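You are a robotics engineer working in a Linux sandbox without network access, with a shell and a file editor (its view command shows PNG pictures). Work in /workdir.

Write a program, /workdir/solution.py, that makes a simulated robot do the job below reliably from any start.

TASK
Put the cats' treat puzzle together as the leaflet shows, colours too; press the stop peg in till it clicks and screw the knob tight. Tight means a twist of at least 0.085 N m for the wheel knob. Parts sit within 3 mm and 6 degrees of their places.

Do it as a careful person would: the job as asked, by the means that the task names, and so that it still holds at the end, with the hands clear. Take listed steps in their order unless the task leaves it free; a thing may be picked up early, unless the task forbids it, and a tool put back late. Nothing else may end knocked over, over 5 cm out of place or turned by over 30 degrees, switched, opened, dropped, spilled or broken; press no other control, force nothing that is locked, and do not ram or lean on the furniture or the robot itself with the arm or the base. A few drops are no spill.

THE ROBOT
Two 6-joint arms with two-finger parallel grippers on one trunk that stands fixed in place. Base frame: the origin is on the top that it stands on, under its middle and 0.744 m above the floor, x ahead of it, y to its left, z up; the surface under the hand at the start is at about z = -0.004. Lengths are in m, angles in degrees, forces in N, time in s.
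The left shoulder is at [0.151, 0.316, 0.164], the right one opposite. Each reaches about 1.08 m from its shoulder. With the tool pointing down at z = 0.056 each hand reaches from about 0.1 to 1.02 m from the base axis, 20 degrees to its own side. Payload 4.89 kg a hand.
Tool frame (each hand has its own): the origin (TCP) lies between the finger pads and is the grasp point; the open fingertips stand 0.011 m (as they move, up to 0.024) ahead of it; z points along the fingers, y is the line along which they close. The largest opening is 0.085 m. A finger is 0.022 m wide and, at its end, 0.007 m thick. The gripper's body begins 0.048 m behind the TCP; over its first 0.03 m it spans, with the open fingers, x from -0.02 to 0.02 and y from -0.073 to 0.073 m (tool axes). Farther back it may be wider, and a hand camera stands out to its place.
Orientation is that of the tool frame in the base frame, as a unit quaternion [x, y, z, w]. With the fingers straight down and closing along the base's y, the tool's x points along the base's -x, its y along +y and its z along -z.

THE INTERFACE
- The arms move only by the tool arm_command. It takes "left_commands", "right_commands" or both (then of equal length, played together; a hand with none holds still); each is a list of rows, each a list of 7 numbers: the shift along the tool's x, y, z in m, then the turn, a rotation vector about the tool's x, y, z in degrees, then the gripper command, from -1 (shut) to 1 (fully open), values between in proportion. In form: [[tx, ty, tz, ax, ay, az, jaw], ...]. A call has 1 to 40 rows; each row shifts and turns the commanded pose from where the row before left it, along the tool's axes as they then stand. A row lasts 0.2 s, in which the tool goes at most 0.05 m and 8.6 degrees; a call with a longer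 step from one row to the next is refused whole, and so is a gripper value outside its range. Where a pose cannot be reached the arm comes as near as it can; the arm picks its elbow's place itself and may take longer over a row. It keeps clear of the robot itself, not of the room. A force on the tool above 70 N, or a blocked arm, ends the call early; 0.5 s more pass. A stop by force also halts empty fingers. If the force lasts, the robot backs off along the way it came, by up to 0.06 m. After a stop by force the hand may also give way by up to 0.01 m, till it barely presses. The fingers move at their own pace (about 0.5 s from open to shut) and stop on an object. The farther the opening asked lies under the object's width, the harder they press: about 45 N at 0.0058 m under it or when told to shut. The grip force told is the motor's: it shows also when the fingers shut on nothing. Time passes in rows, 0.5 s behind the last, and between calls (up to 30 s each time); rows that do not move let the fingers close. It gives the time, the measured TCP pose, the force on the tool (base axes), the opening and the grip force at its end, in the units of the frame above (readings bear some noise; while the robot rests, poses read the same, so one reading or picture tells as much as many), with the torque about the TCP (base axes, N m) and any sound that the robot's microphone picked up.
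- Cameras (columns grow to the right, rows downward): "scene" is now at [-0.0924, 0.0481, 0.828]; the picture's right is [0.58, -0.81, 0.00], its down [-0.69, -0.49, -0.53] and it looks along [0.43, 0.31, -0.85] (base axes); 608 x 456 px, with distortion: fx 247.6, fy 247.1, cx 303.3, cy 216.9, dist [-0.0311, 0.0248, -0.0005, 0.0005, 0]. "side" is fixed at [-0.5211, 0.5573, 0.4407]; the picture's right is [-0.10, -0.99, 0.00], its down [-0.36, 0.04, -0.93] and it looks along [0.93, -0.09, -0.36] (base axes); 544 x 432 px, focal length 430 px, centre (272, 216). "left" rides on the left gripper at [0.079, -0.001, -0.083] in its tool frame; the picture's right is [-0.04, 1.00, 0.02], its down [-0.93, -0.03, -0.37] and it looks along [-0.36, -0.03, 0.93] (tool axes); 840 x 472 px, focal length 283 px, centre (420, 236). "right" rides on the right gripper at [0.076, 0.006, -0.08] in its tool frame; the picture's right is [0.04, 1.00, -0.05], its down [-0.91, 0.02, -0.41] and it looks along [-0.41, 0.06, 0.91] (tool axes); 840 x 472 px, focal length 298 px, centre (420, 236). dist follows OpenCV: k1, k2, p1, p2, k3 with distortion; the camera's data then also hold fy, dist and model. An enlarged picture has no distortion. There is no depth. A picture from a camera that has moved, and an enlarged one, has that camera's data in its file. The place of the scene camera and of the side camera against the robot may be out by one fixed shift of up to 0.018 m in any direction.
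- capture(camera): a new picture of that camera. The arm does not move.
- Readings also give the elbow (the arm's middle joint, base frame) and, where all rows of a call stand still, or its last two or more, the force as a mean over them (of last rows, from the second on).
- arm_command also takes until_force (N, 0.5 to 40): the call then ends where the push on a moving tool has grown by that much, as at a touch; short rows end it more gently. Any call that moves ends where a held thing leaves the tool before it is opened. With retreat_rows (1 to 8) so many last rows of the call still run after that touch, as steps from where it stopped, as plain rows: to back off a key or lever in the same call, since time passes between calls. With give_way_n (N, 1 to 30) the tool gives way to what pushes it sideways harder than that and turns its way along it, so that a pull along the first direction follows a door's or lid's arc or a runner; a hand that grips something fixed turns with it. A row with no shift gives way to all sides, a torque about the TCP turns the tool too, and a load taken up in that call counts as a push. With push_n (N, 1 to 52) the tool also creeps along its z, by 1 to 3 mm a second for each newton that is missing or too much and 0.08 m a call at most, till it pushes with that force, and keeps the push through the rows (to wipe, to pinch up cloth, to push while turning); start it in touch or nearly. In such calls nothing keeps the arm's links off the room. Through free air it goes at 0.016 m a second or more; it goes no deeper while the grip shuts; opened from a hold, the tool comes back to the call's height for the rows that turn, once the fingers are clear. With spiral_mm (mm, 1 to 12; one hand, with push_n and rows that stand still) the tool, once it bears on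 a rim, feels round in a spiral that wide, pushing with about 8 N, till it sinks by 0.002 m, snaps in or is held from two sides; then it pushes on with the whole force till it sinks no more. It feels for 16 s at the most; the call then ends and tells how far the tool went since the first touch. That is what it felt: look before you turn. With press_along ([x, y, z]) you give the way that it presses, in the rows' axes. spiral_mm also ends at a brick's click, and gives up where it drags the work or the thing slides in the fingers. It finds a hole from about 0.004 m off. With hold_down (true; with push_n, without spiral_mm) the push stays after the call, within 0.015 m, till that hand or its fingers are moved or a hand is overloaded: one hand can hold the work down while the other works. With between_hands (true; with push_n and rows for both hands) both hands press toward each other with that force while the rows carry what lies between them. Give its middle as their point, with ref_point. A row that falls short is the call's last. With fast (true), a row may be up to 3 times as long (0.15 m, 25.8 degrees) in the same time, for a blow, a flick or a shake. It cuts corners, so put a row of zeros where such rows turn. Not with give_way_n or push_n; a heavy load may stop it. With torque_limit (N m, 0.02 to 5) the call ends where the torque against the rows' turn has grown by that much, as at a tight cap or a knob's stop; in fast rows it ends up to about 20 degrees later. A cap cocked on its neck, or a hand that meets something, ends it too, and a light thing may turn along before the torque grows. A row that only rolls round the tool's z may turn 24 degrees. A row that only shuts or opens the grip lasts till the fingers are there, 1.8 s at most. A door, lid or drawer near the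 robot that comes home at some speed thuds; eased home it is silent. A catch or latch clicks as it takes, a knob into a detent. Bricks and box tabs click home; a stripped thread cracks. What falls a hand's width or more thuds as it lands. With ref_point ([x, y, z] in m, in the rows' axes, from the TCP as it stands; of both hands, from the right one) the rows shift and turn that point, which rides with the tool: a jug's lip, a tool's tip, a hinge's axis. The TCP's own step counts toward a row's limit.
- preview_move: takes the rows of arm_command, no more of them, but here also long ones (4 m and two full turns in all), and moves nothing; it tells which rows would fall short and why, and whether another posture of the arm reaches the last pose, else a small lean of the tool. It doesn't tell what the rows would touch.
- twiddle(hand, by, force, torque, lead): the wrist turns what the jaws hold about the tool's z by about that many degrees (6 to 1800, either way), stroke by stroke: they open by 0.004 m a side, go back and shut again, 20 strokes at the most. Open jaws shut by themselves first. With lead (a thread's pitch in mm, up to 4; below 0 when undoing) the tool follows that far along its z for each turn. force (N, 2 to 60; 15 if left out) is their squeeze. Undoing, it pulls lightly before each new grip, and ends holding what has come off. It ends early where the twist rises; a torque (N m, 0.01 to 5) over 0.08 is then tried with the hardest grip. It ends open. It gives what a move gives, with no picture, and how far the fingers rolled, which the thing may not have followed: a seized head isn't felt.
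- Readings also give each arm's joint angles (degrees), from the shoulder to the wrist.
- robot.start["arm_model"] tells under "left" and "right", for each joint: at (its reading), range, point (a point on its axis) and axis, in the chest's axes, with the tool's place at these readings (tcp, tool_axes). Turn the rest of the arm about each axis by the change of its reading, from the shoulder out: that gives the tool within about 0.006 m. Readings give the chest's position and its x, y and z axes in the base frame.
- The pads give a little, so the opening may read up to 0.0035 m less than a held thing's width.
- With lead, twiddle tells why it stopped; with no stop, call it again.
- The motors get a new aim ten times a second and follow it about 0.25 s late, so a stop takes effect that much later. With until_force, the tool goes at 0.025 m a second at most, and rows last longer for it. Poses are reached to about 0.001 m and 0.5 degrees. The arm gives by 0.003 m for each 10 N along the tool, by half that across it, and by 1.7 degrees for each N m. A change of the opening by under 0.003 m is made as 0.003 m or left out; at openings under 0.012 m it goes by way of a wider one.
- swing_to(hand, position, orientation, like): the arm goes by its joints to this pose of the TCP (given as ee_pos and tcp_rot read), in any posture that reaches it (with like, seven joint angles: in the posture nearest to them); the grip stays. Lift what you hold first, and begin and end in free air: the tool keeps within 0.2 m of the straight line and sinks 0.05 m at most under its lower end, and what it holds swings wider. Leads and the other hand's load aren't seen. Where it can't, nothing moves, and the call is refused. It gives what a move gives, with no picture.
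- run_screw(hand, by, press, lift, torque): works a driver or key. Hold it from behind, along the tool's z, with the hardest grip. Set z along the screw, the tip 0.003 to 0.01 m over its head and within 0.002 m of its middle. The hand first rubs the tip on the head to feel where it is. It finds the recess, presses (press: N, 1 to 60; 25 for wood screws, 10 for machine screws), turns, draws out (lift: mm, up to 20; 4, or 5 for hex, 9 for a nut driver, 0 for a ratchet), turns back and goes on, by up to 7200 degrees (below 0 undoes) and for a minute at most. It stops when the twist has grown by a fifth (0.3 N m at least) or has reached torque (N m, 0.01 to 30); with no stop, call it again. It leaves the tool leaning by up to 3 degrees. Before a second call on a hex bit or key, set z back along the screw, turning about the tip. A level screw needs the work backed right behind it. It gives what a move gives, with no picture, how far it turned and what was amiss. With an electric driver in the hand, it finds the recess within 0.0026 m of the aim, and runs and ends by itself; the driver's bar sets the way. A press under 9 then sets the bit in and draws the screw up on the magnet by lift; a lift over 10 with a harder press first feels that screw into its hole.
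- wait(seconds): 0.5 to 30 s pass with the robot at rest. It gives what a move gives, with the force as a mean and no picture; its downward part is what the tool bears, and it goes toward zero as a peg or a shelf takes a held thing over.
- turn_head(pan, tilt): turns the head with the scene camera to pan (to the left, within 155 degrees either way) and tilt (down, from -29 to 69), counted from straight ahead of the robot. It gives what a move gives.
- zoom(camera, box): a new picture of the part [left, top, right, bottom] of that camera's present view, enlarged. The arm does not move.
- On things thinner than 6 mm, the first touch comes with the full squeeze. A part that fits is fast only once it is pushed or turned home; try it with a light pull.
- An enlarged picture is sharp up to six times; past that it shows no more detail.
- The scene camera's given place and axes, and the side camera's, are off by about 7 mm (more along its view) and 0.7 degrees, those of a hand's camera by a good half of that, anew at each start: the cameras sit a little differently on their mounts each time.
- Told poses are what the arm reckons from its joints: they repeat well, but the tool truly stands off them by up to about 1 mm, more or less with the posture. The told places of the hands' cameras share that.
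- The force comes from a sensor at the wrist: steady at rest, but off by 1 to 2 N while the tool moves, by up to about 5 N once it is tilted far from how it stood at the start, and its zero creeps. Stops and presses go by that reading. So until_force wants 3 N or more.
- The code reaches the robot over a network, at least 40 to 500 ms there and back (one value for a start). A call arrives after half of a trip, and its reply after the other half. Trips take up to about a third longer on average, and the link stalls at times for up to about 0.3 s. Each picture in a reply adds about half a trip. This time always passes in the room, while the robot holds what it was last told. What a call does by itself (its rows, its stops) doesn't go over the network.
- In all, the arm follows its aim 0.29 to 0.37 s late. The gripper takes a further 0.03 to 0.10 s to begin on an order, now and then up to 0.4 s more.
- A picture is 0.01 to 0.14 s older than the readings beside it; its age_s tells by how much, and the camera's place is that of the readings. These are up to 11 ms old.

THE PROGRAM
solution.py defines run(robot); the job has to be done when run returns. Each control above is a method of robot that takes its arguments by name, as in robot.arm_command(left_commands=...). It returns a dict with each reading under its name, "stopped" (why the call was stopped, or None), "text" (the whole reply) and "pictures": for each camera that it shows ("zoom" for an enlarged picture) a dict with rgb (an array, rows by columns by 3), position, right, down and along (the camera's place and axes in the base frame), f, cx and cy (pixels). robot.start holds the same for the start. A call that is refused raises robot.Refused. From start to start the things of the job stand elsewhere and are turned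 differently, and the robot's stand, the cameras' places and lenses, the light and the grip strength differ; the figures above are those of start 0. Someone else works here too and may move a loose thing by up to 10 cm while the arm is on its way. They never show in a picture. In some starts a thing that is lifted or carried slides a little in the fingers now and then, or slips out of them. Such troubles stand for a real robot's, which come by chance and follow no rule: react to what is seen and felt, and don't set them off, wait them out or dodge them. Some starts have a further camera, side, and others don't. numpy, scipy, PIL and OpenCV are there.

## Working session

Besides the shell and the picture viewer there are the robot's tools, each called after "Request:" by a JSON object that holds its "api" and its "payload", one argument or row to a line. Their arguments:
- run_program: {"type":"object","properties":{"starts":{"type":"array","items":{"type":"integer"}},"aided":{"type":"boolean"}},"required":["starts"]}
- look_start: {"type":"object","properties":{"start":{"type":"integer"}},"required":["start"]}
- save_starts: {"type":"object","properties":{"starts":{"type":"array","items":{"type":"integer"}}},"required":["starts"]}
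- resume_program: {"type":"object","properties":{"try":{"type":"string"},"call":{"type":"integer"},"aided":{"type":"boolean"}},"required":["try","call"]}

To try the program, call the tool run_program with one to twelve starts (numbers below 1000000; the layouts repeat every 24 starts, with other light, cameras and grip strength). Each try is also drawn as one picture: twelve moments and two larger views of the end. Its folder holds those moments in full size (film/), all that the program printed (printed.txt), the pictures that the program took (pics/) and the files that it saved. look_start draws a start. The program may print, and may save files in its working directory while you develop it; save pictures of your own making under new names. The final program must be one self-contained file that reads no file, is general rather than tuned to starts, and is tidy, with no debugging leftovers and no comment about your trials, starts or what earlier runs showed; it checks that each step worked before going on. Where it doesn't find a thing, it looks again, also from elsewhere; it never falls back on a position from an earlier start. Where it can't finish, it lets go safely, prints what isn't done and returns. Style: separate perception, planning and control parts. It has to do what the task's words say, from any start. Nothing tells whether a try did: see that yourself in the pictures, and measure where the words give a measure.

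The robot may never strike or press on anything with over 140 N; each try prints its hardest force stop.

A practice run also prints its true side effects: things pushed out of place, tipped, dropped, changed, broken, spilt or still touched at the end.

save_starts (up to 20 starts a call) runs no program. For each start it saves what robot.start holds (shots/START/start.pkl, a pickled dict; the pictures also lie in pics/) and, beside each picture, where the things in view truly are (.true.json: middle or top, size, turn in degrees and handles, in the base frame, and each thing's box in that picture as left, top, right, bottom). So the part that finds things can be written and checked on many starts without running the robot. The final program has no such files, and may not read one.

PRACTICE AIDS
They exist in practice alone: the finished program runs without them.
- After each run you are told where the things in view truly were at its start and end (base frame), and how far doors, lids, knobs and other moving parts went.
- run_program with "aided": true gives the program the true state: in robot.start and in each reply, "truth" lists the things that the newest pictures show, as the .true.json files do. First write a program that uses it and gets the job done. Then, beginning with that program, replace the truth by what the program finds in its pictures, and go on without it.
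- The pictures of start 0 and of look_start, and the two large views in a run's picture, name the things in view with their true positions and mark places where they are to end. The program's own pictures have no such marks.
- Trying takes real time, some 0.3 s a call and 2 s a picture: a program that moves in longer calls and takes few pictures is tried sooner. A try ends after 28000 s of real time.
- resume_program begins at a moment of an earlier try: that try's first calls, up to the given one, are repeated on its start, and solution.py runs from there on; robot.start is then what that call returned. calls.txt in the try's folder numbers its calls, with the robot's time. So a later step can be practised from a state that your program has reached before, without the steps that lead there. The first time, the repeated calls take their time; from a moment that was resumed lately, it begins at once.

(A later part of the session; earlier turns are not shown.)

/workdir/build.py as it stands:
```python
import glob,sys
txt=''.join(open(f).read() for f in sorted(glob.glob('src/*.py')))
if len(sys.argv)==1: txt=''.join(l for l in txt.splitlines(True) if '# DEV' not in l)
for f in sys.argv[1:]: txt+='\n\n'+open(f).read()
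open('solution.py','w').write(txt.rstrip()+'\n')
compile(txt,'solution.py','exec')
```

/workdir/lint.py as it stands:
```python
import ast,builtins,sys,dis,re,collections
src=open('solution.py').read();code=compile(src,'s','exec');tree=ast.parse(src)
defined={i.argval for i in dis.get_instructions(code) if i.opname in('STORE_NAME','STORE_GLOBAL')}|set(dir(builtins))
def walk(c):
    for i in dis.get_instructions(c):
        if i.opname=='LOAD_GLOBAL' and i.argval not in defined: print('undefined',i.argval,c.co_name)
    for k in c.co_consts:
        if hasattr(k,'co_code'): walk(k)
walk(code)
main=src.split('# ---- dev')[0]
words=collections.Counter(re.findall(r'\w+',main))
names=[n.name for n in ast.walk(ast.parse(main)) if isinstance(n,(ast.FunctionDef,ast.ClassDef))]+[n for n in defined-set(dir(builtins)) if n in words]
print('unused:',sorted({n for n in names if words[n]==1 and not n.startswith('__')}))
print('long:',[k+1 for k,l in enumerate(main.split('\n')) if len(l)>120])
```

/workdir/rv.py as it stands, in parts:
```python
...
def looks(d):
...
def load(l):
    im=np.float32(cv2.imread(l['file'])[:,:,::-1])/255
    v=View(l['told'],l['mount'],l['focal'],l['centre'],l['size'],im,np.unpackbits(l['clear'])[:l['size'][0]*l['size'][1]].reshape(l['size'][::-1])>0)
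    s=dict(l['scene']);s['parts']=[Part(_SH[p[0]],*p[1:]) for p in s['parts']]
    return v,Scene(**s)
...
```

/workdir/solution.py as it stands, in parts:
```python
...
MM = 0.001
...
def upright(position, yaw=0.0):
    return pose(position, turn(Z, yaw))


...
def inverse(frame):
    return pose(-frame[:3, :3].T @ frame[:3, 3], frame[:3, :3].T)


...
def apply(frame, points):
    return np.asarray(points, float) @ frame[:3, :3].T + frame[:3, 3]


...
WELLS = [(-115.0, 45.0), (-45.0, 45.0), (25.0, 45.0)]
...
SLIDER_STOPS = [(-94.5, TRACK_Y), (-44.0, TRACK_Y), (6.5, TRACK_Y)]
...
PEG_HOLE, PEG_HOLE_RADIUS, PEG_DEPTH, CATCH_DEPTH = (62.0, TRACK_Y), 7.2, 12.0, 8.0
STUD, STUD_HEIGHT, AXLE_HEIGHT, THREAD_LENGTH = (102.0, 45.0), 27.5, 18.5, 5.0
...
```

Request:
{"api": "run_program", "payload": {
  "starts": [117,113,105,79,96,59],
  "aided": true
}}

```text
start 117: the program ran to its end; ended at 755 s after 478 calls; force stops 0; side effects: none; picture: runs/054_start117/film.png
truly, at the start (base frame, m): puzzle board middle [0.293, 0.145, 0.017], turned -98.0 degrees; red slider middle [0.361, 0.491, 0.008], turned -85.0 degrees; treat cup middle [0.148, 0.188, 0.006], turned -109.0 degrees; red dome middle [0.114, -0.181, 0.009], turned -99.0 degrees; yellow slider middle [0.17, -0.226, 0.008], turned -97.0 degrees; treat cup middle [0.337, 0.324, 0.006], turned -111.0 degrees; yellow dome middle [0.412, 0.355, 0.009], turned -125.0 degrees; blue slider middle [0.183, -0.093, 0.008], turned -105.0 degrees; treat cup middle [0.181, 0.425, 0.006], turned -62.0 degrees; blue dome middle [0.385, 0.583, 0.009], turned -112.0 degrees; treat wheel middle [0.292, -0.136, 0.0], turned -106.0 degrees; stop peg middle [0.235, -0.259, 0.006], turned -124.0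 degrees; wheel knob middle [0.255, -0.398, 0.0], turned -71.0 degrees; puzzle leaflet middle [0.576, 0.076, 0.116], turned -81.0 degrees
truly, at the end (base frame, m): puzzle board middle [0.292, 0.145, 0.017], turned -98.0 degrees; red slider middle [0.259, 0.242, 0.033], turned -98.0 degrees; treat cup middle [0.35, 0.248, 0.02], turned -59.0 degrees; red dome middle [0.34, 0.181, 0.044], turned -65.0 degrees; yellow slider middle [0.251, 0.194, 0.033], turned -98.0 degrees; treat cup middle [0.332, 0.115, 0.02], turned -179.0 degrees; yellow dome middle [0.331, 0.116, 0.044], turned -133.0 degrees; blue slider middle [0.243, 0.145, 0.033], turned -97.0 degrees; treat cup middle [0.34, 0.182, 0.02], turned 170.0 degrees; blue dome middle [0.35, 0.248, 0.044], turned -164.0 degrees; treat wheel middle [0.321, 0.043, 0.025], turned -98.0 degrees; stop peg middle [0.237, 0.093, 0.02], turned -154.0 degrees; wheel knob middle [0.321, 0.043, 0.043], turned -14.0 degrees
The puzzle is together.

start 113: the program ran to its end; ended at 793 s after 502 calls; force stops 0; side effects: none; picture: runs/054_start113/film.png
truly, at the start (base frame, m): puzzle board middle [0.388, 0.351, 0.024], turned -126.0 degrees; blue slider middle [0.208, 0.212, 0.014], turned -131.0 degrees; treat cup middle [0.143, 0.15, 0.012], turned -111.0 degrees; blue dome middle [0.575, 0.489, 0.014], turned -144.0 degrees; yellow slider middle [0.329, 0.541, 0.014], turned -153.0 degrees; treat cup middle [0.405, 0.62, 0.012], turned -137.0 degrees; yellow dome middle [0.501, 0.577, 0.014], turned -144.0 degrees; red slider middle [0.147, 0.286, 0.014], turned -106.0 degrees; treat cup middle [0.415, 0.779, 0.012], turned -122.0 degrees; red dome middle [0.541, 0.698, 0.014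], turned -141.0 degrees; treat wheel middle [0.277, 0.147, 0.005], turned -140.0 degrees; stop peg middle [0.19, 0.056, 0.012], turned -136.0 degrees; wheel knob middle [0.048, 0.164, 0.005], turned -148.0 degrees; puzzle leaflet middle [0.634, 0.229, 0.129], turned -117.0 degrees
truly, at the end (base frame, m): puzzle board middle [0.386, 0.351, 0.024], turned -127.0 degrees; blue slider middle [0.403, 0.464, 0.041], turned -125.0 degrees; treat cup middle [0.409, 0.301, 0.026], turned -59.0 degrees; blue dome middle [0.453, 0.361, 0.054], turned -122.0 degrees; yellow slider middle [0.372, 0.421, 0.041], turned -125.0 degrees; treat cup middle [0.497, 0.421, 0.026], turned -158.0 degrees; yellow dome middle [0.408, 0.301, 0.054], turned -165.0 degrees; red slider middle [0.34, 0.378, 0.041], turned -127.0 degrees; treat cup middle [0.453, 0.361, 0.026], turned -175.0 degrees; red dome middle [0.498, 0.42, 0.054], turned -164.0 degrees; treat wheel middle [0.36, 0.235, 0.033], turned -127.0 degrees; stop peg middle [0.304, 0.33, 0.027], turned 30.0 degrees; wheel knob middle [0.36, 0.235, 0.052], turned 140.0 degrees; puzzle leaflet middle [0.634, 0.229, 0.129], turned -117.0 degrees
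blue slider: the blue slider is not where it was
The puzzle is together.

start 105: the program ran to its end; ended at 809 s after 478 calls; force stops 0; side effects: none; picture: runs/054_start105/film.png
truly, at the start (base frame, m): puzzle board middle [0.466, 0.305, 0.023], turned -115.0 degrees; blue slider middle [0.554, 0.691, 0.014], turned 93.0 degrees; treat cup middle [0.609, 0.477, 0.012], turned -152.0 degrees; blue dome middle [0.101, 0.108, 0.014], turned -103.0 degrees; yellow slider middle [0.603, 0.636, 0.014], turned 41.0 degrees; treat cup middle [0.497, 0.608, 0.012], turned -179.0 degrees; yellow dome middle [0.427, 0.58, 0.014], turned -131.0 degrees; red slider middle [0.087, 0.26, 0.014], turned -146.0 degrees; treat cup middle [0.244, 0.174, 0.012], turned -161.0 degrees; red dome middle [0.645, 0.754, 0.014], turned -153.0 degrees; treat wheel middle [0.301, 0.123, 0.006], turned -171.0 degrees; stop peg middle [0.269, 0.036, 0.012], turned -155.0 degrees; wheel knob middle [0.171, 0.057, 0.005], turned -110.0 degrees; puzzle leaflet middle [0.658, 0.145, 0.135], turned -131.0 degrees
truly, at the end (base frame, m): puzzle board middle [0.471, 0.305, 0.023], turned -121.0 degrees; blue slider middle [0.476, 0.408, 0.039], turned 59.0 degrees; treat cup middle [0.566, 0.378, 0.025], turned -168.0 degrees; blue dome middle [0.531, 0.319, 0.05], turned -31.0 degrees; yellow slider middle [0.451, 0.365, 0.039], turned 59.0 degrees; treat cup middle [0.497, 0.261, 0.025], turned 119.0 degrees; yellow dome middle [0.497, 0.26, 0.05], turned 166.0 degrees; red slider middle [0.426, 0.324, 0.039], turned -121.0 degrees; treat cup middle [0.531, 0.32, 0.025], turned -125.0 degrees; red dome middle [0.565, 0.378, 0.05], turned 161.0 degrees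; treat wheel middle [0.458, 0.197, 0.031], turned -121.0 degrees; stop peg middle [0.399, 0.278, 0.026], turned -55.0 degrees; wheel knob middle [0.458, 0.197, 0.049], turned 97.0 degrees
The puzzle is together.

start 79: the program ran to its end; ended at 983 s after 498 calls; force stops 0; side effects: none; picture: runs/054_start79/film.png
truly, at the start (base frame, m): puzzle board middle [0.252, 0.257, 0.024], turned -126.0 degrees; blue slider middle [0.519, 0.53, 0.015], turned 44.0 degrees; treat cup middle [-0.025, 0.108, 0.013], turned -100.0 degrees; blue dome middle [0.349, 0.423, 0.015], turned -126.0 degrees; yellow slider middle [0.297, 0.554, 0.015], turned 16.0 degrees; treat cup middle [0.031, -0.121, 0.013], turned -159.0 degrees; yellow dome middle [0.478, 0.391, 0.015], turned -140.0 degrees; red slider middle [0.404, 0.486, 0.015], turned 5.0 degrees; treat cup middle [0.095, 0.067, 0.013], turned -105.0 degrees; red dome middle [0.396, 0.58, 0.015], turned -150.0 degrees; treat wheel middle [0.156, -0.043, 0.007], turned -124.0 degrees; wheel knob middle [0.045, -0.21, 0.007], turned -106.0 degrees; puzzle leaflet middle [0.457, -0.026, 0.142], turned -141.0 degrees
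truly, at the end (base frame, m): puzzle board middle [0.25, 0.258, 0.024], turned -127.0 degrees; blue slider middle [0.265, 0.36, 0.04], turned 52.0 degrees; treat cup middle [0.351, 0.321, 0.026], turned 26.0 degrees; blue dome middle [0.31, 0.267, 0.051], turned -162.0 degrees; yellow slider middle [0.237, 0.321, 0.04], turned -128.0 degrees; treat cup middle [0.27, 0.213, 0.026], turned -150.0 degrees; yellow dome middle [0.269, 0.213, 0.051], turned -177.0 degrees; red slider middle [0.207, 0.282, 0.04], turned -128.0 degrees; treat cup middle [0.31, 0.266, 0.026], turned -23.0 degrees; red dome middle [0.35, 0.32, 0.051], turned 174.0 degrees; treat wheel middle [0.226, 0.154, 0.032], turned -127.0 degrees; stop peg middle [0.175, 0.239, 0.027], turned -77.0 degrees; wheel knob middle [0.226, 0.154, 0.049], turned -42.0 degrees
The puzzle is together.

start 96: the program ran to its end; ended at 988 s after 604 calls; force stops 0; side effects: none; picture: runs/054_start96/film.png
truly, at the start (base frame, m): puzzle board middle [0.391, 0.407, 0.024], turned -124.0 degrees; blue slider middle [0.18, 0.08, 0.014], turned -177.0 degrees; treat cup middle [0.265, 0.048, 0.011], turned -135.0 degrees; blue dome middle [0.41, 0.684, 0.014], turned -142.0 degrees; yellow slider middle [0.087, 0.276, 0.014], turned -127.0 degrees; treat cup middle [0.668, 0.463, 0.011], turned -104.0 degrees; yellow dome middle [0.698, 0.601, 0.014], turned -134.0 degrees; red slider middle [0.209, 0.256, 0.014], turned -126.0 degrees; treat cup middle [0.453, 0.752, 0.011], turned -126.0 degrees; red dome middle [0.69, 0.765, 0.014], turned -118.0 degrees; treat wheel middle [0.306, 0.181, 0.005], turned -123.0 degrees; stop peg middle [0.516, 0.568, 0.011], turned -106.0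 degrees; wheel knob middle [0.044, 0.181, 0.005], turned 173.0 degrees; puzzle leaflet middle [0.56, 0.138, 0.123], turned -141.0 degrees
truly, at the end (base frame, m): puzzle board middle [0.387, 0.406, 0.024], turned -125.0 degrees; blue slider middle [0.403, 0.518, 0.041], turned -125.0 degrees; treat cup middle [0.41, 0.358, 0.026], turned -95.0 degrees; blue dome middle [0.453, 0.418, 0.053], turned -177.0 degrees; yellow slider middle [0.372, 0.474, 0.041], turned -126.0 degrees; treat cup middle [0.453, 0.418, 0.026], turned -105.0 degrees; yellow dome middle [0.411, 0.358, 0.053], turned -154.0 degrees; red slider middle [0.341, 0.431, 0.041], turned -126.0 degrees; treat cup middle [0.495, 0.478, 0.026], turned -161.0 degrees; red dome middle [0.495, 0.478, 0.053], turned -140.0 degrees; treat wheel middle [0.365, 0.291, 0.032], turned -125.0 degrees; stop peg middle [0.307, 0.383, 0.026], turned -86.0 degrees; wheel knob middle [0.365, 0.291, 0.051], turned 126.0 degrees; puzzle leaflet middle [0.56, 0.138, 0.123], turned -141.0 degrees
black knob: no black knob is to be seen
The puzzle is together.

start 59: the program ran to its end; ended at 867 s after 499 calls; force stops 0; side effects: none; picture: runs/054_start59/film.png
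truly, at the start (base frame, m): puzzle board middle [0.413, 0.414, 0.023], turned -131.0 degrees; blue slider middle [0.2, 0.291, 0.013], turned -136.0 degrees; treat cup middle [0.334, 0.65, 0.011], turned -93.0 degrees; blue dome middle [0.655, 0.703, 0.013], turned -137.0 degrees; yellow slider middle [0.021, 0.224, 0.013], turned -150.0 degrees; treat cup middle [0.406, 0.763, 0.011], turned -125.0 degrees; yellow dome middle [0.486, 0.699, 0.013], turned -148.0 degrees; red slider middle [0.094, 0.303, 0.013], turned -124.0 degrees; treat cup middle [0.474, 0.798, 0.011], turned -141.0 degrees; red dome middle [0.612, 0.613, 0.013], turned -155.0 degrees; treat wheel middle [0.247, 0.159, 0.005], turned -152.0 degrees; stop peg middle [0.22, 0.237, 0.011], turned -108.0 degrees; wheel knob middle [0.058, 0.056, 0.004], turned -135.0 degrees; puzzle leaflet middle [0.652, 0.292, 0.134], turned -127.0 degrees
truly, at the end (base frame, m): puzzle board middle [0.411, 0.414, 0.023], turned -132.0 degrees; blue slider middle [0.439, 0.524, 0.04], turned -129.0 degrees; treat cup middle [0.528, 0.473, 0.026], turned -136.0 degrees; blue dome middle [0.478, 0.417, 0.053], turned -152.0 degrees; yellow slider middle [0.402, 0.484, 0.04], turned -131.0 degrees; treat cup middle [0.478, 0.418, 0.026], turned -167.0 degrees; yellow dome middle [0.429, 0.363, 0.053], turned -174.0 degrees; red slider middle [0.367, 0.443, 0.04], turned -130.0 degrees; treat cup middle [0.429, 0.363, 0.026], turned 176.0 degrees; red dome middle [0.527, 0.473, 0.053], turned -167.0 degrees; treat wheel middle [0.374, 0.302, 0.032], turned -132.0 degrees; stop peg middle [0.328, 0.401, 0.026], turned -22.0 degrees; wheel knob middle [0.374, 0.303, 0.051], turned -27.0 degrees; puzzle leaflet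 middle [0.652, 0.292, 0.134], turned -127.0 degrees
The puzzle is together.
```

```bash
cd /workdir && python3 build.py && md5sum solution.py; d=$(ls -d runs/*_start117 | tail -1); r=${d:5:3}; for d in runs/${r}_*; do echo $d; grep -E "push_n" $d/log.txt | cut -c1-200; done; python3 judge.py $r
```

```text
df8460d3fd4553c95eb97fa83d5a5947  solution.py
runs/054_start105
[210|289s|cpu25]       arm_command {'push_n': 20} [0.3968, 0.27, 0.0539] F [-6.4, -0.5, 17.8]  open 0.0189 ['heard: snap']
[211|291s|cpu25]       arm_command {'push_n': 20} [0.3968, 0.27, 0.0539] F [-7.4, -0.3, 20.8]  open 0.0189 []
runs/054_start113
[223|287s|cpu28]       arm_command {'push_n': 20} [0.3057, 0.3298, 0.0547] F [-6.0, -0.1, 18.7]  open 0.0205 ['heard: snap']
[224|290s|cpu28]       arm_command {'push_n': 20} [0.306, 0.3297, 0.0532] F [-5.8, 0.0, 20.5]  open 0.0205 []
runs/054_start117
[224|301s|cpu26]       arm_command {'push_n': 20} [0.2379, 0.092, 0.0485] F [-3.4, -0.5, 16.4]  open 0.0185 ['heard: snap']
[225|303s|cpu26]       arm_command {'push_n': 20} [0.2379, 0.092, 0.0485] F [-3.6, 0.0, 19.9]  open 0.0185 []
runs/054_start59
[211|297s|cpu26]       arm_command {'push_n': 20} [0.3328, 0.4021, 0.0596] F [-0.1, -0.4, 18.1]  open 0.0205 []
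[212|299s|cpu26]       arm_command {'push_n': 35} [0.3332, 0.4021, 0.0486] F [-1.1, -1.8, 24.6]  open 0.0208 []
[223|316s|cpu26]       arm_command {'push_n': 20} [0.331, 0.3997, 0.0706] F [-2.9, -0.4, 20.1]  open 0.0 []
[224|318s|cpu26]       arm_command {'push_n': 35} [0.3315, 0.3999, 0.0697] F [-6.1, -1.6, 35.1]  open 0.0 []
[225|320s|cpu26]       arm_command {'push_n': 45} [0.3318, 0.3999, 0.0647] F [-5.4, -4.0, 46.8]  open 0.0 ['heard: snap']
[226|323s|cpu26]       arm_command {'push_n': 45} [0.3319, 0.3999, 0.0647] F [-6.2, -1.2, 44.1]  open 0.0 []
runs/054_start79
[235|391s|cpu32]       arm_command {'push_n': 20} [0.1762, 0.2191, 0.0517] F [-1.4, 1.7, 20.8]  open 0.018 ['heard: snap']
[236|394s|cpu32]       arm_command {'push_n': 20} [0.1763, 0.2191, 0.0517] F [-1.6, 2.5, 21.5]  open 0.018 []
runs/054_start96
[233|323s|cpu28]       arm_command {'push_n': 20} [0.3117, 0.3828, 0.0568] F [-1.9, 0.8, 12.2]  open 0.0199 []
[234|325s|cpu28]       arm_command {'push_n': 35} [0.3118, 0.3827, 0.0549] F [-10.8, -3.3, 35.2]  open 0.0199 ['heard: snap']
[235|328s|cpu28]       arm_command {'push_n': 35} [0.3119, 0.3827, 0.0549] F [-10.8, -3.2, 35.0]  open 0.0199 []
start105 slider 1.4 z+0.0 0° | peg 0.4 z+0.8 | cup 0.7 z-0.2 | dome 1.5 z-0.6 | wheel 0.1 z-0.0 0° | knob 0.1 z+0.5 byr/rby
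start113 slider 1.3 z-0.5 1° | peg 0.5 z+0.6 | cup 0.4 z-0.4 | dome 1.2 z-0.2 | wheel 0.4 z+0.2 1° | knob 0.4 z+0.1 byr/rby
start117 slider 2.0 z+0.3 1° | peg 0.2 z+0.9 | cup 0.8 z+0.9 | dome 0.9 z-0.1 | wheel 0.3 z+0.1 0° | knob 0.3 z+1.0 ryb/bry
start59 slider 1.7 z-0.4 3° | peg 0.2 z+0.6 | cup 0.4 z+0.6 | dome 0.9 z-0.0 | wheel 0.7 z+0.3 0° | knob 0.4 z+0.3 byr/rby
start79 slider 0.7 z+0.1 1° | peg 0.2 z+0.8 | cup 1.0 z-0.2 | dome 1.4 z-0.5 | wheel 0.9 z+0.0 0° | knob 0.9 z-0.3 byr/rby
start96 slider 2.2 z-0.3 1° !!! | peg 0.3 z-0.4 | cup 0.9 z-0.4 | dome 0.4 z-0.9 | wheel 0.5 z-0.7 0° | knob 0.5 z-0.6 byr/rby
```

```bash
cd /workdir && grep -n "SLIDER_STOPS" solution.py; sed -n '/def slide_home/,/def touch_top/p' solution.py; sed -n '/^class Job/,$p' solution.py; python3 - <<'E'
from judge import *
rows=[]
for d in sorted(glob.glob('runs/049*')+glob.glob('runs/054*')+glob.glob('runs/052*')):
    try: L=pickle.load(open(d+'/looks.pkl','rb'))
    except Exception as e: continue
    l=max(L[-14:],key=lambda l:(len(l['truth'] or []),l['n']));T=l['truth'];s=l['scene']['scale']/MM
    g=lambda n:[t for t in T if t['name'].endswith(n)]
    b=g('board')[0];F0=upright([*b['centre'][:2],0],b['yaw'])
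    loc=lambda t,F:apply(inverse(F),t['centre'])[:2]/MM
    fixed=[(t,min(WELLS,key=lambda w:np.linalg.norm(loc(t,F0)-np.multiply(w,s)))) for t in g('cup')]+[(t,STUD) for t in g('knob')]+[(t,PEG_HOLE) for t in g('peg')]+[(b,(0,0))]
    res=lambda x:np.concatenate([loc(t,F0@upright([x[0]*MM,x[1]*MM,0],x[2]))-np.multiply(w,s) for t,w in fixed])
    x=least_squares(res,np.zeros(3),loss='cauchy').x;F=F0@upright([x[0]*MM,x[1]*MM,0],x[2])
    P=sorted(g('slider'),key=lambda t:loc(t,F)[0])
    o=np.array([loc(t,F)-np.multiply(w,s) for t,w in zip(P,SLIDER_STOPS)]);rows.append(o)
    print(d[5:],o[:,0].round(1),o[:,1].round(1))
print(np.mean(rows,0).T.round(2),np.std(rows,0).T.round(2))
E
grep -E "check_seat.*slider|disturbed" runs/054_start96/log.txt runs/054_start117/log.txt
```

```text
155:SLIDER_STOPS = [(-94.5, TRACK_Y), (-44.0, TRACK_Y), (6.5, TRACK_Y)]
481:SMALL_HOLES = ([(stop, 10.0) for stop in SLIDER_STOPS] + [(PEG_HOLE, PEG_HOLE_RADIUS)]
680:    sliders, domes = [colour_at(stop) for stop in SLIDER_STOPS], [colour_at(well) for well in WELLS]
1375:    return ([Step(SLIDER, colour, stop, 0.0, 0.0) for colour, stop in zip(slider_colours, SLIDER_STOPS)]
    def slide_home(self, step):
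        """Pushes a slider along the track with the jaws loosely round its knob."""
        scene, part = self.scene, step.part
        part.frame = part.frame @ upright(0 * Z, 180 * (gap(part.frame, scene.board)[1] > 90))
        way = [part.frame] + straight(part.frame, step.seat(scene) @ pose(-0.003 * X), 0.03)
        grip = self.come_to(part, way, cages, PLAY[1])
        arm, seat = self.arm, step.seat(scene)
        if not self.observer.inspect(arm, part):
            self.lose(part, "is not in the track")
        offset = inverse(seat) @ part.frame
        if not part.sunk and (abs(offset[1, 3]) > 0.0025 or abs(yaw_of(offset)) > 5):
            part.fitted = False
            raise Setback(f"the {part.name} is not in line with the track")
        start = seat @ pose(X * offset[0, 3])
        self.reach(start @ grip.tool)
        arm.set_jaws(grip.width + 0.004)
        pushing = pose(-X * np.sign(offset[0, 3]) * (arm.opening - grip.width) / 2) @ grip.tool
        blocked = any(arm.feel(stop @ pushing, 5.0, 0.0025) for stop in straight(start, seat, 0.05))
        step.note(scene, seat @ pose(X * blocked * (inverse(seat) @ arm.tool @ inverse(pushing))[0, 3]))
        arm.settle(part.frame @ grip.tool)
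        arm.set_jaws(grip.width + PLAY[1])
        self.let_go()
        if blocked:
            raise Setback(f"the {part.name} sticks in the track")

    def touch_top(self, step, push=0.0):
class Job:
    """Works through the leaflet's steps, checking each one."""

    def __init__(self, robot):
        self.rig = Rig(robot)
        self.observer = Observer(self.rig)
        self.fitter = Fitter(self.rig, self.observer)
        self.scene, self.steps = self.rig.scene, []

    def prepare(self):
        self.observer.get_bearings()
        self.steps = assembly_steps(*self.observer.read_leaflet())
        self.observer.search(self.scene.board[:3, 3], 0.45, lambda: not self.observer.missing(), 10)

    def likely_stages(self, step):
        """The step's part at each point of the board to which it may have got, be it by a fall."""
        others = [other for other in self.steps if other.shape is step.shape and not other.done]
        return [replace(part, colour=step.colour, fitted=other.colour == step.colour)
                for other in (others if step.place in WELLS else [step]) for part in other.stages(self.scene)]

    def locate(self, step):
        """Gives the step a part; if one of its kind is missing, looks for that first."""
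        scene, observer, taken = self.scene, self.observer, [other.part for other in self.steps]
        if step.part in scene.parts:
            return
        about, spread = (step.part.position, 0.12) if step.part else (scene.board[:3, 3], 0.45)
        observer.search(about, spread, lambda: (step.shape, step.colour) not in observer.missing(), 8, True,
                        self.likely_stages(step))
        spare = [part for part in scene.parts if part not in taken and step.can_use(scene, part)]
        if not spare:
            raise Setback(f"no {step.name} is to be seen")
        step.part = max(spare, key=lambda part: part.fitted + part.sure)

    def fetch(self, step):
        """Takes the step's part; if it lies toppled, or no grip suits both ends of its way, moves it first."""
        fitter, part, scale, landing = self.fitter, step.part, self.scene.scale, step.landing(self.scene)
        for _ in range(3):
            if not part.toppled and fitter.take(part, lambda space: transfers(space, scale, part, landing), landing):
                return
            if not fitter.take(part, lambda space: (rightings if part.toppled else transfers)(space, scale, part)):
                break
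            fitter.set_aside()
        fitter.lose(part, "cannot be taken")

    def check_seat(self, step):
        """Looks whether the part sits at its place."""
        arm, part = self.fitter.arm, step.part
        self.observer.track_board(arm)
        if not self.observer.inspect(arm, part, 0.008):
            self.fitter.lose(part, "is not at its place")
        if not step.is_seated(self.scene):
            part.fitted = part.shape in (SLIDER, PEG, KNOB)
            raise Setback(f"the {part.name} sits off its place")

    def carry_out(self, step):
        fitter = self.fitter
        self.locate(step)
        if not step.part.fitted:
            self.fetch(step)
            fitter.insert(step)
        fastenings = {SLIDER: fitter.slide_home, PEG: fitter.press_home, KNOB: fitter.screw_tight}
        if step.shape in fastenings:
            fastenings[step.shape](step)
        self.check_seat(step)

    def complete(self, step):
        step.done, self.fitter.aims, self.fitter.shunned = False, [], []
        for _ in range(ATTEMPTS):
            try:
                self.fitter.get_clear()
                self.carry_out(step)
            except MISHAPS as mishap:
                print(f"{step.name}: {mishap}")
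                self.fitter.shunned += self.fitter.aims[-1:]
            else:
                step.done = True
                return
        raise Setback(f"the {step.name} could not be fitted")

    def disturbed(self):
        """Looks over the whole puzzle; gives the steps whose parts are free to move and are no longer in place."""
        arm, observer = self.rig.left, self.observer
        steps = [step for step in self.steps if step.shape in (SLIDER, DOME)]
        self.rig.park(self.rig.right)
        for tool in itertools.chain(*calibration_poses(self.rig.space(arm), self.scene)):
            with suppress(Setback):
                observer.look_from(arm, tool)
                observer.track_board(arm)
                steps = [step for step in steps
                         if not (observer.inspect(arm, step.part, 0.004) and step.is_seated(self.scene))]
            if not steps:
                break
        return steps

    def assemble(self):
        self.prepare()
        for step in self.steps:
            self.complete(step)
        for step in self.disturbed():
            self.complete(step)

    def stand_down(self):
        with suppress(*MISHAPS):
            self.fitter.get_clear()
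        for arm in (self.fitter.arm, self.rig.other(self.fitter.arm)):
            with suppress(*MISHAPS):
                self.rig.park(arm)


def run(robot):
    job = Job(robot)
    try:
        job.assemble()
    except MISHAPS as mishap:
        print(f"Stopped: {mishap}.")
    finally:
        job.stand_down()
    undone = [step.name for step in job.steps if not step.done] if job.steps else ["the whole puzzle"]
    print(f"Not done: {', '.join(undone)}." if undone else "The puzzle is together.")
049_start105 [-0.5  0.4 -0.2] [0.2 0.2 0.6]
049_start106 [-0.6  0.4  0.4] [0.2 1.3 0.3]
049_start107 [1.  0.7 0.5] [ 0.3 -0.3  0.5]
049_start108 [-1.  -1.  -1.5] [ 0.1 -0.6 -0.4]
049_start109 [1.2 1.1 0.3] [-0.4  0.1 -0.1]
049_start59 [ 0.1 -0.  -0.1] [-0.7 -0.   0.6]
049_start79 [-0.6 -0.8  0.5] [0.4 0.6 0.7]
049_start96 [0.9 1.3 0.9] [-0.6 -0.3 -0.6]
052_start117 [-0.4 -1.1  1.2] [ 0.2 -0.3 -0.4]
054_start105 [0.7 1.3 0.3] [-0.3  0.2 -0.2]
054_start113 [-0.6 -1.2 -1.3] [-0.4  0.2  0. ]
054_start117 [-1.3 -0.8  0.6] [ 1.5  0.2 -1. ]
054_start59 [-0.3  0.9  1.5] [ 0.1 -0.6  0.9]
054_start79 [ 0.5 -0.2  0.2] [-0.5  0.4 -0.2]
054_start96 [-1.6 -0.8 -0.8] [1.5 1.2 0.4]
[[-0.18  0.01  0.17]
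 [ 0.1   0.16  0.06]] [[0.84 0.9  0.81]
 [0.64 0.55 0.53]]
runs/054_start96/log.txt:[134|192s|cpu24]    check_seat blue slider off [-1.94  1.38 -0.09] -1.3
runs/054_start96/log.txt:[172|246s|cpu25]    check_seat yellow slider off [ 0.57  0.71 -0.07] -1.3
runs/054_start96/log.txt:[208|290s|cpu27]    check_seat red slider off [-0.73  0.15 -0.01] -0.9
runs/054_start96/log.txt:[602|982s|cpu64]    disturbed  []
runs/054_start117/log.txt:[123|169s|cpu23]    check_seat red slider off [-0.67  1.29 -0.07] 0.0
runs/054_start117/log.txt:[162|223s|cpu24]    check_seat yellow slider off [-0.28  0.08 -0.11] 0.3
runs/054_start117/log.txt:[198|268s|cpu25]    check_seat blue slider off [ 0.65 -0.55  0.01] 1.9
runs/054_start117/log.txt:[476|748s|cpu37]    disturbed  []
```

```bash
cd /workdir && python3 build.py && python3 lint.py && md5sum solution.py && cp solution.py /tmp/final_c.py
```

```text
unused: ['run']
long: []
df8460d3fd4553c95eb97fa83d5a5947  solution.py
```

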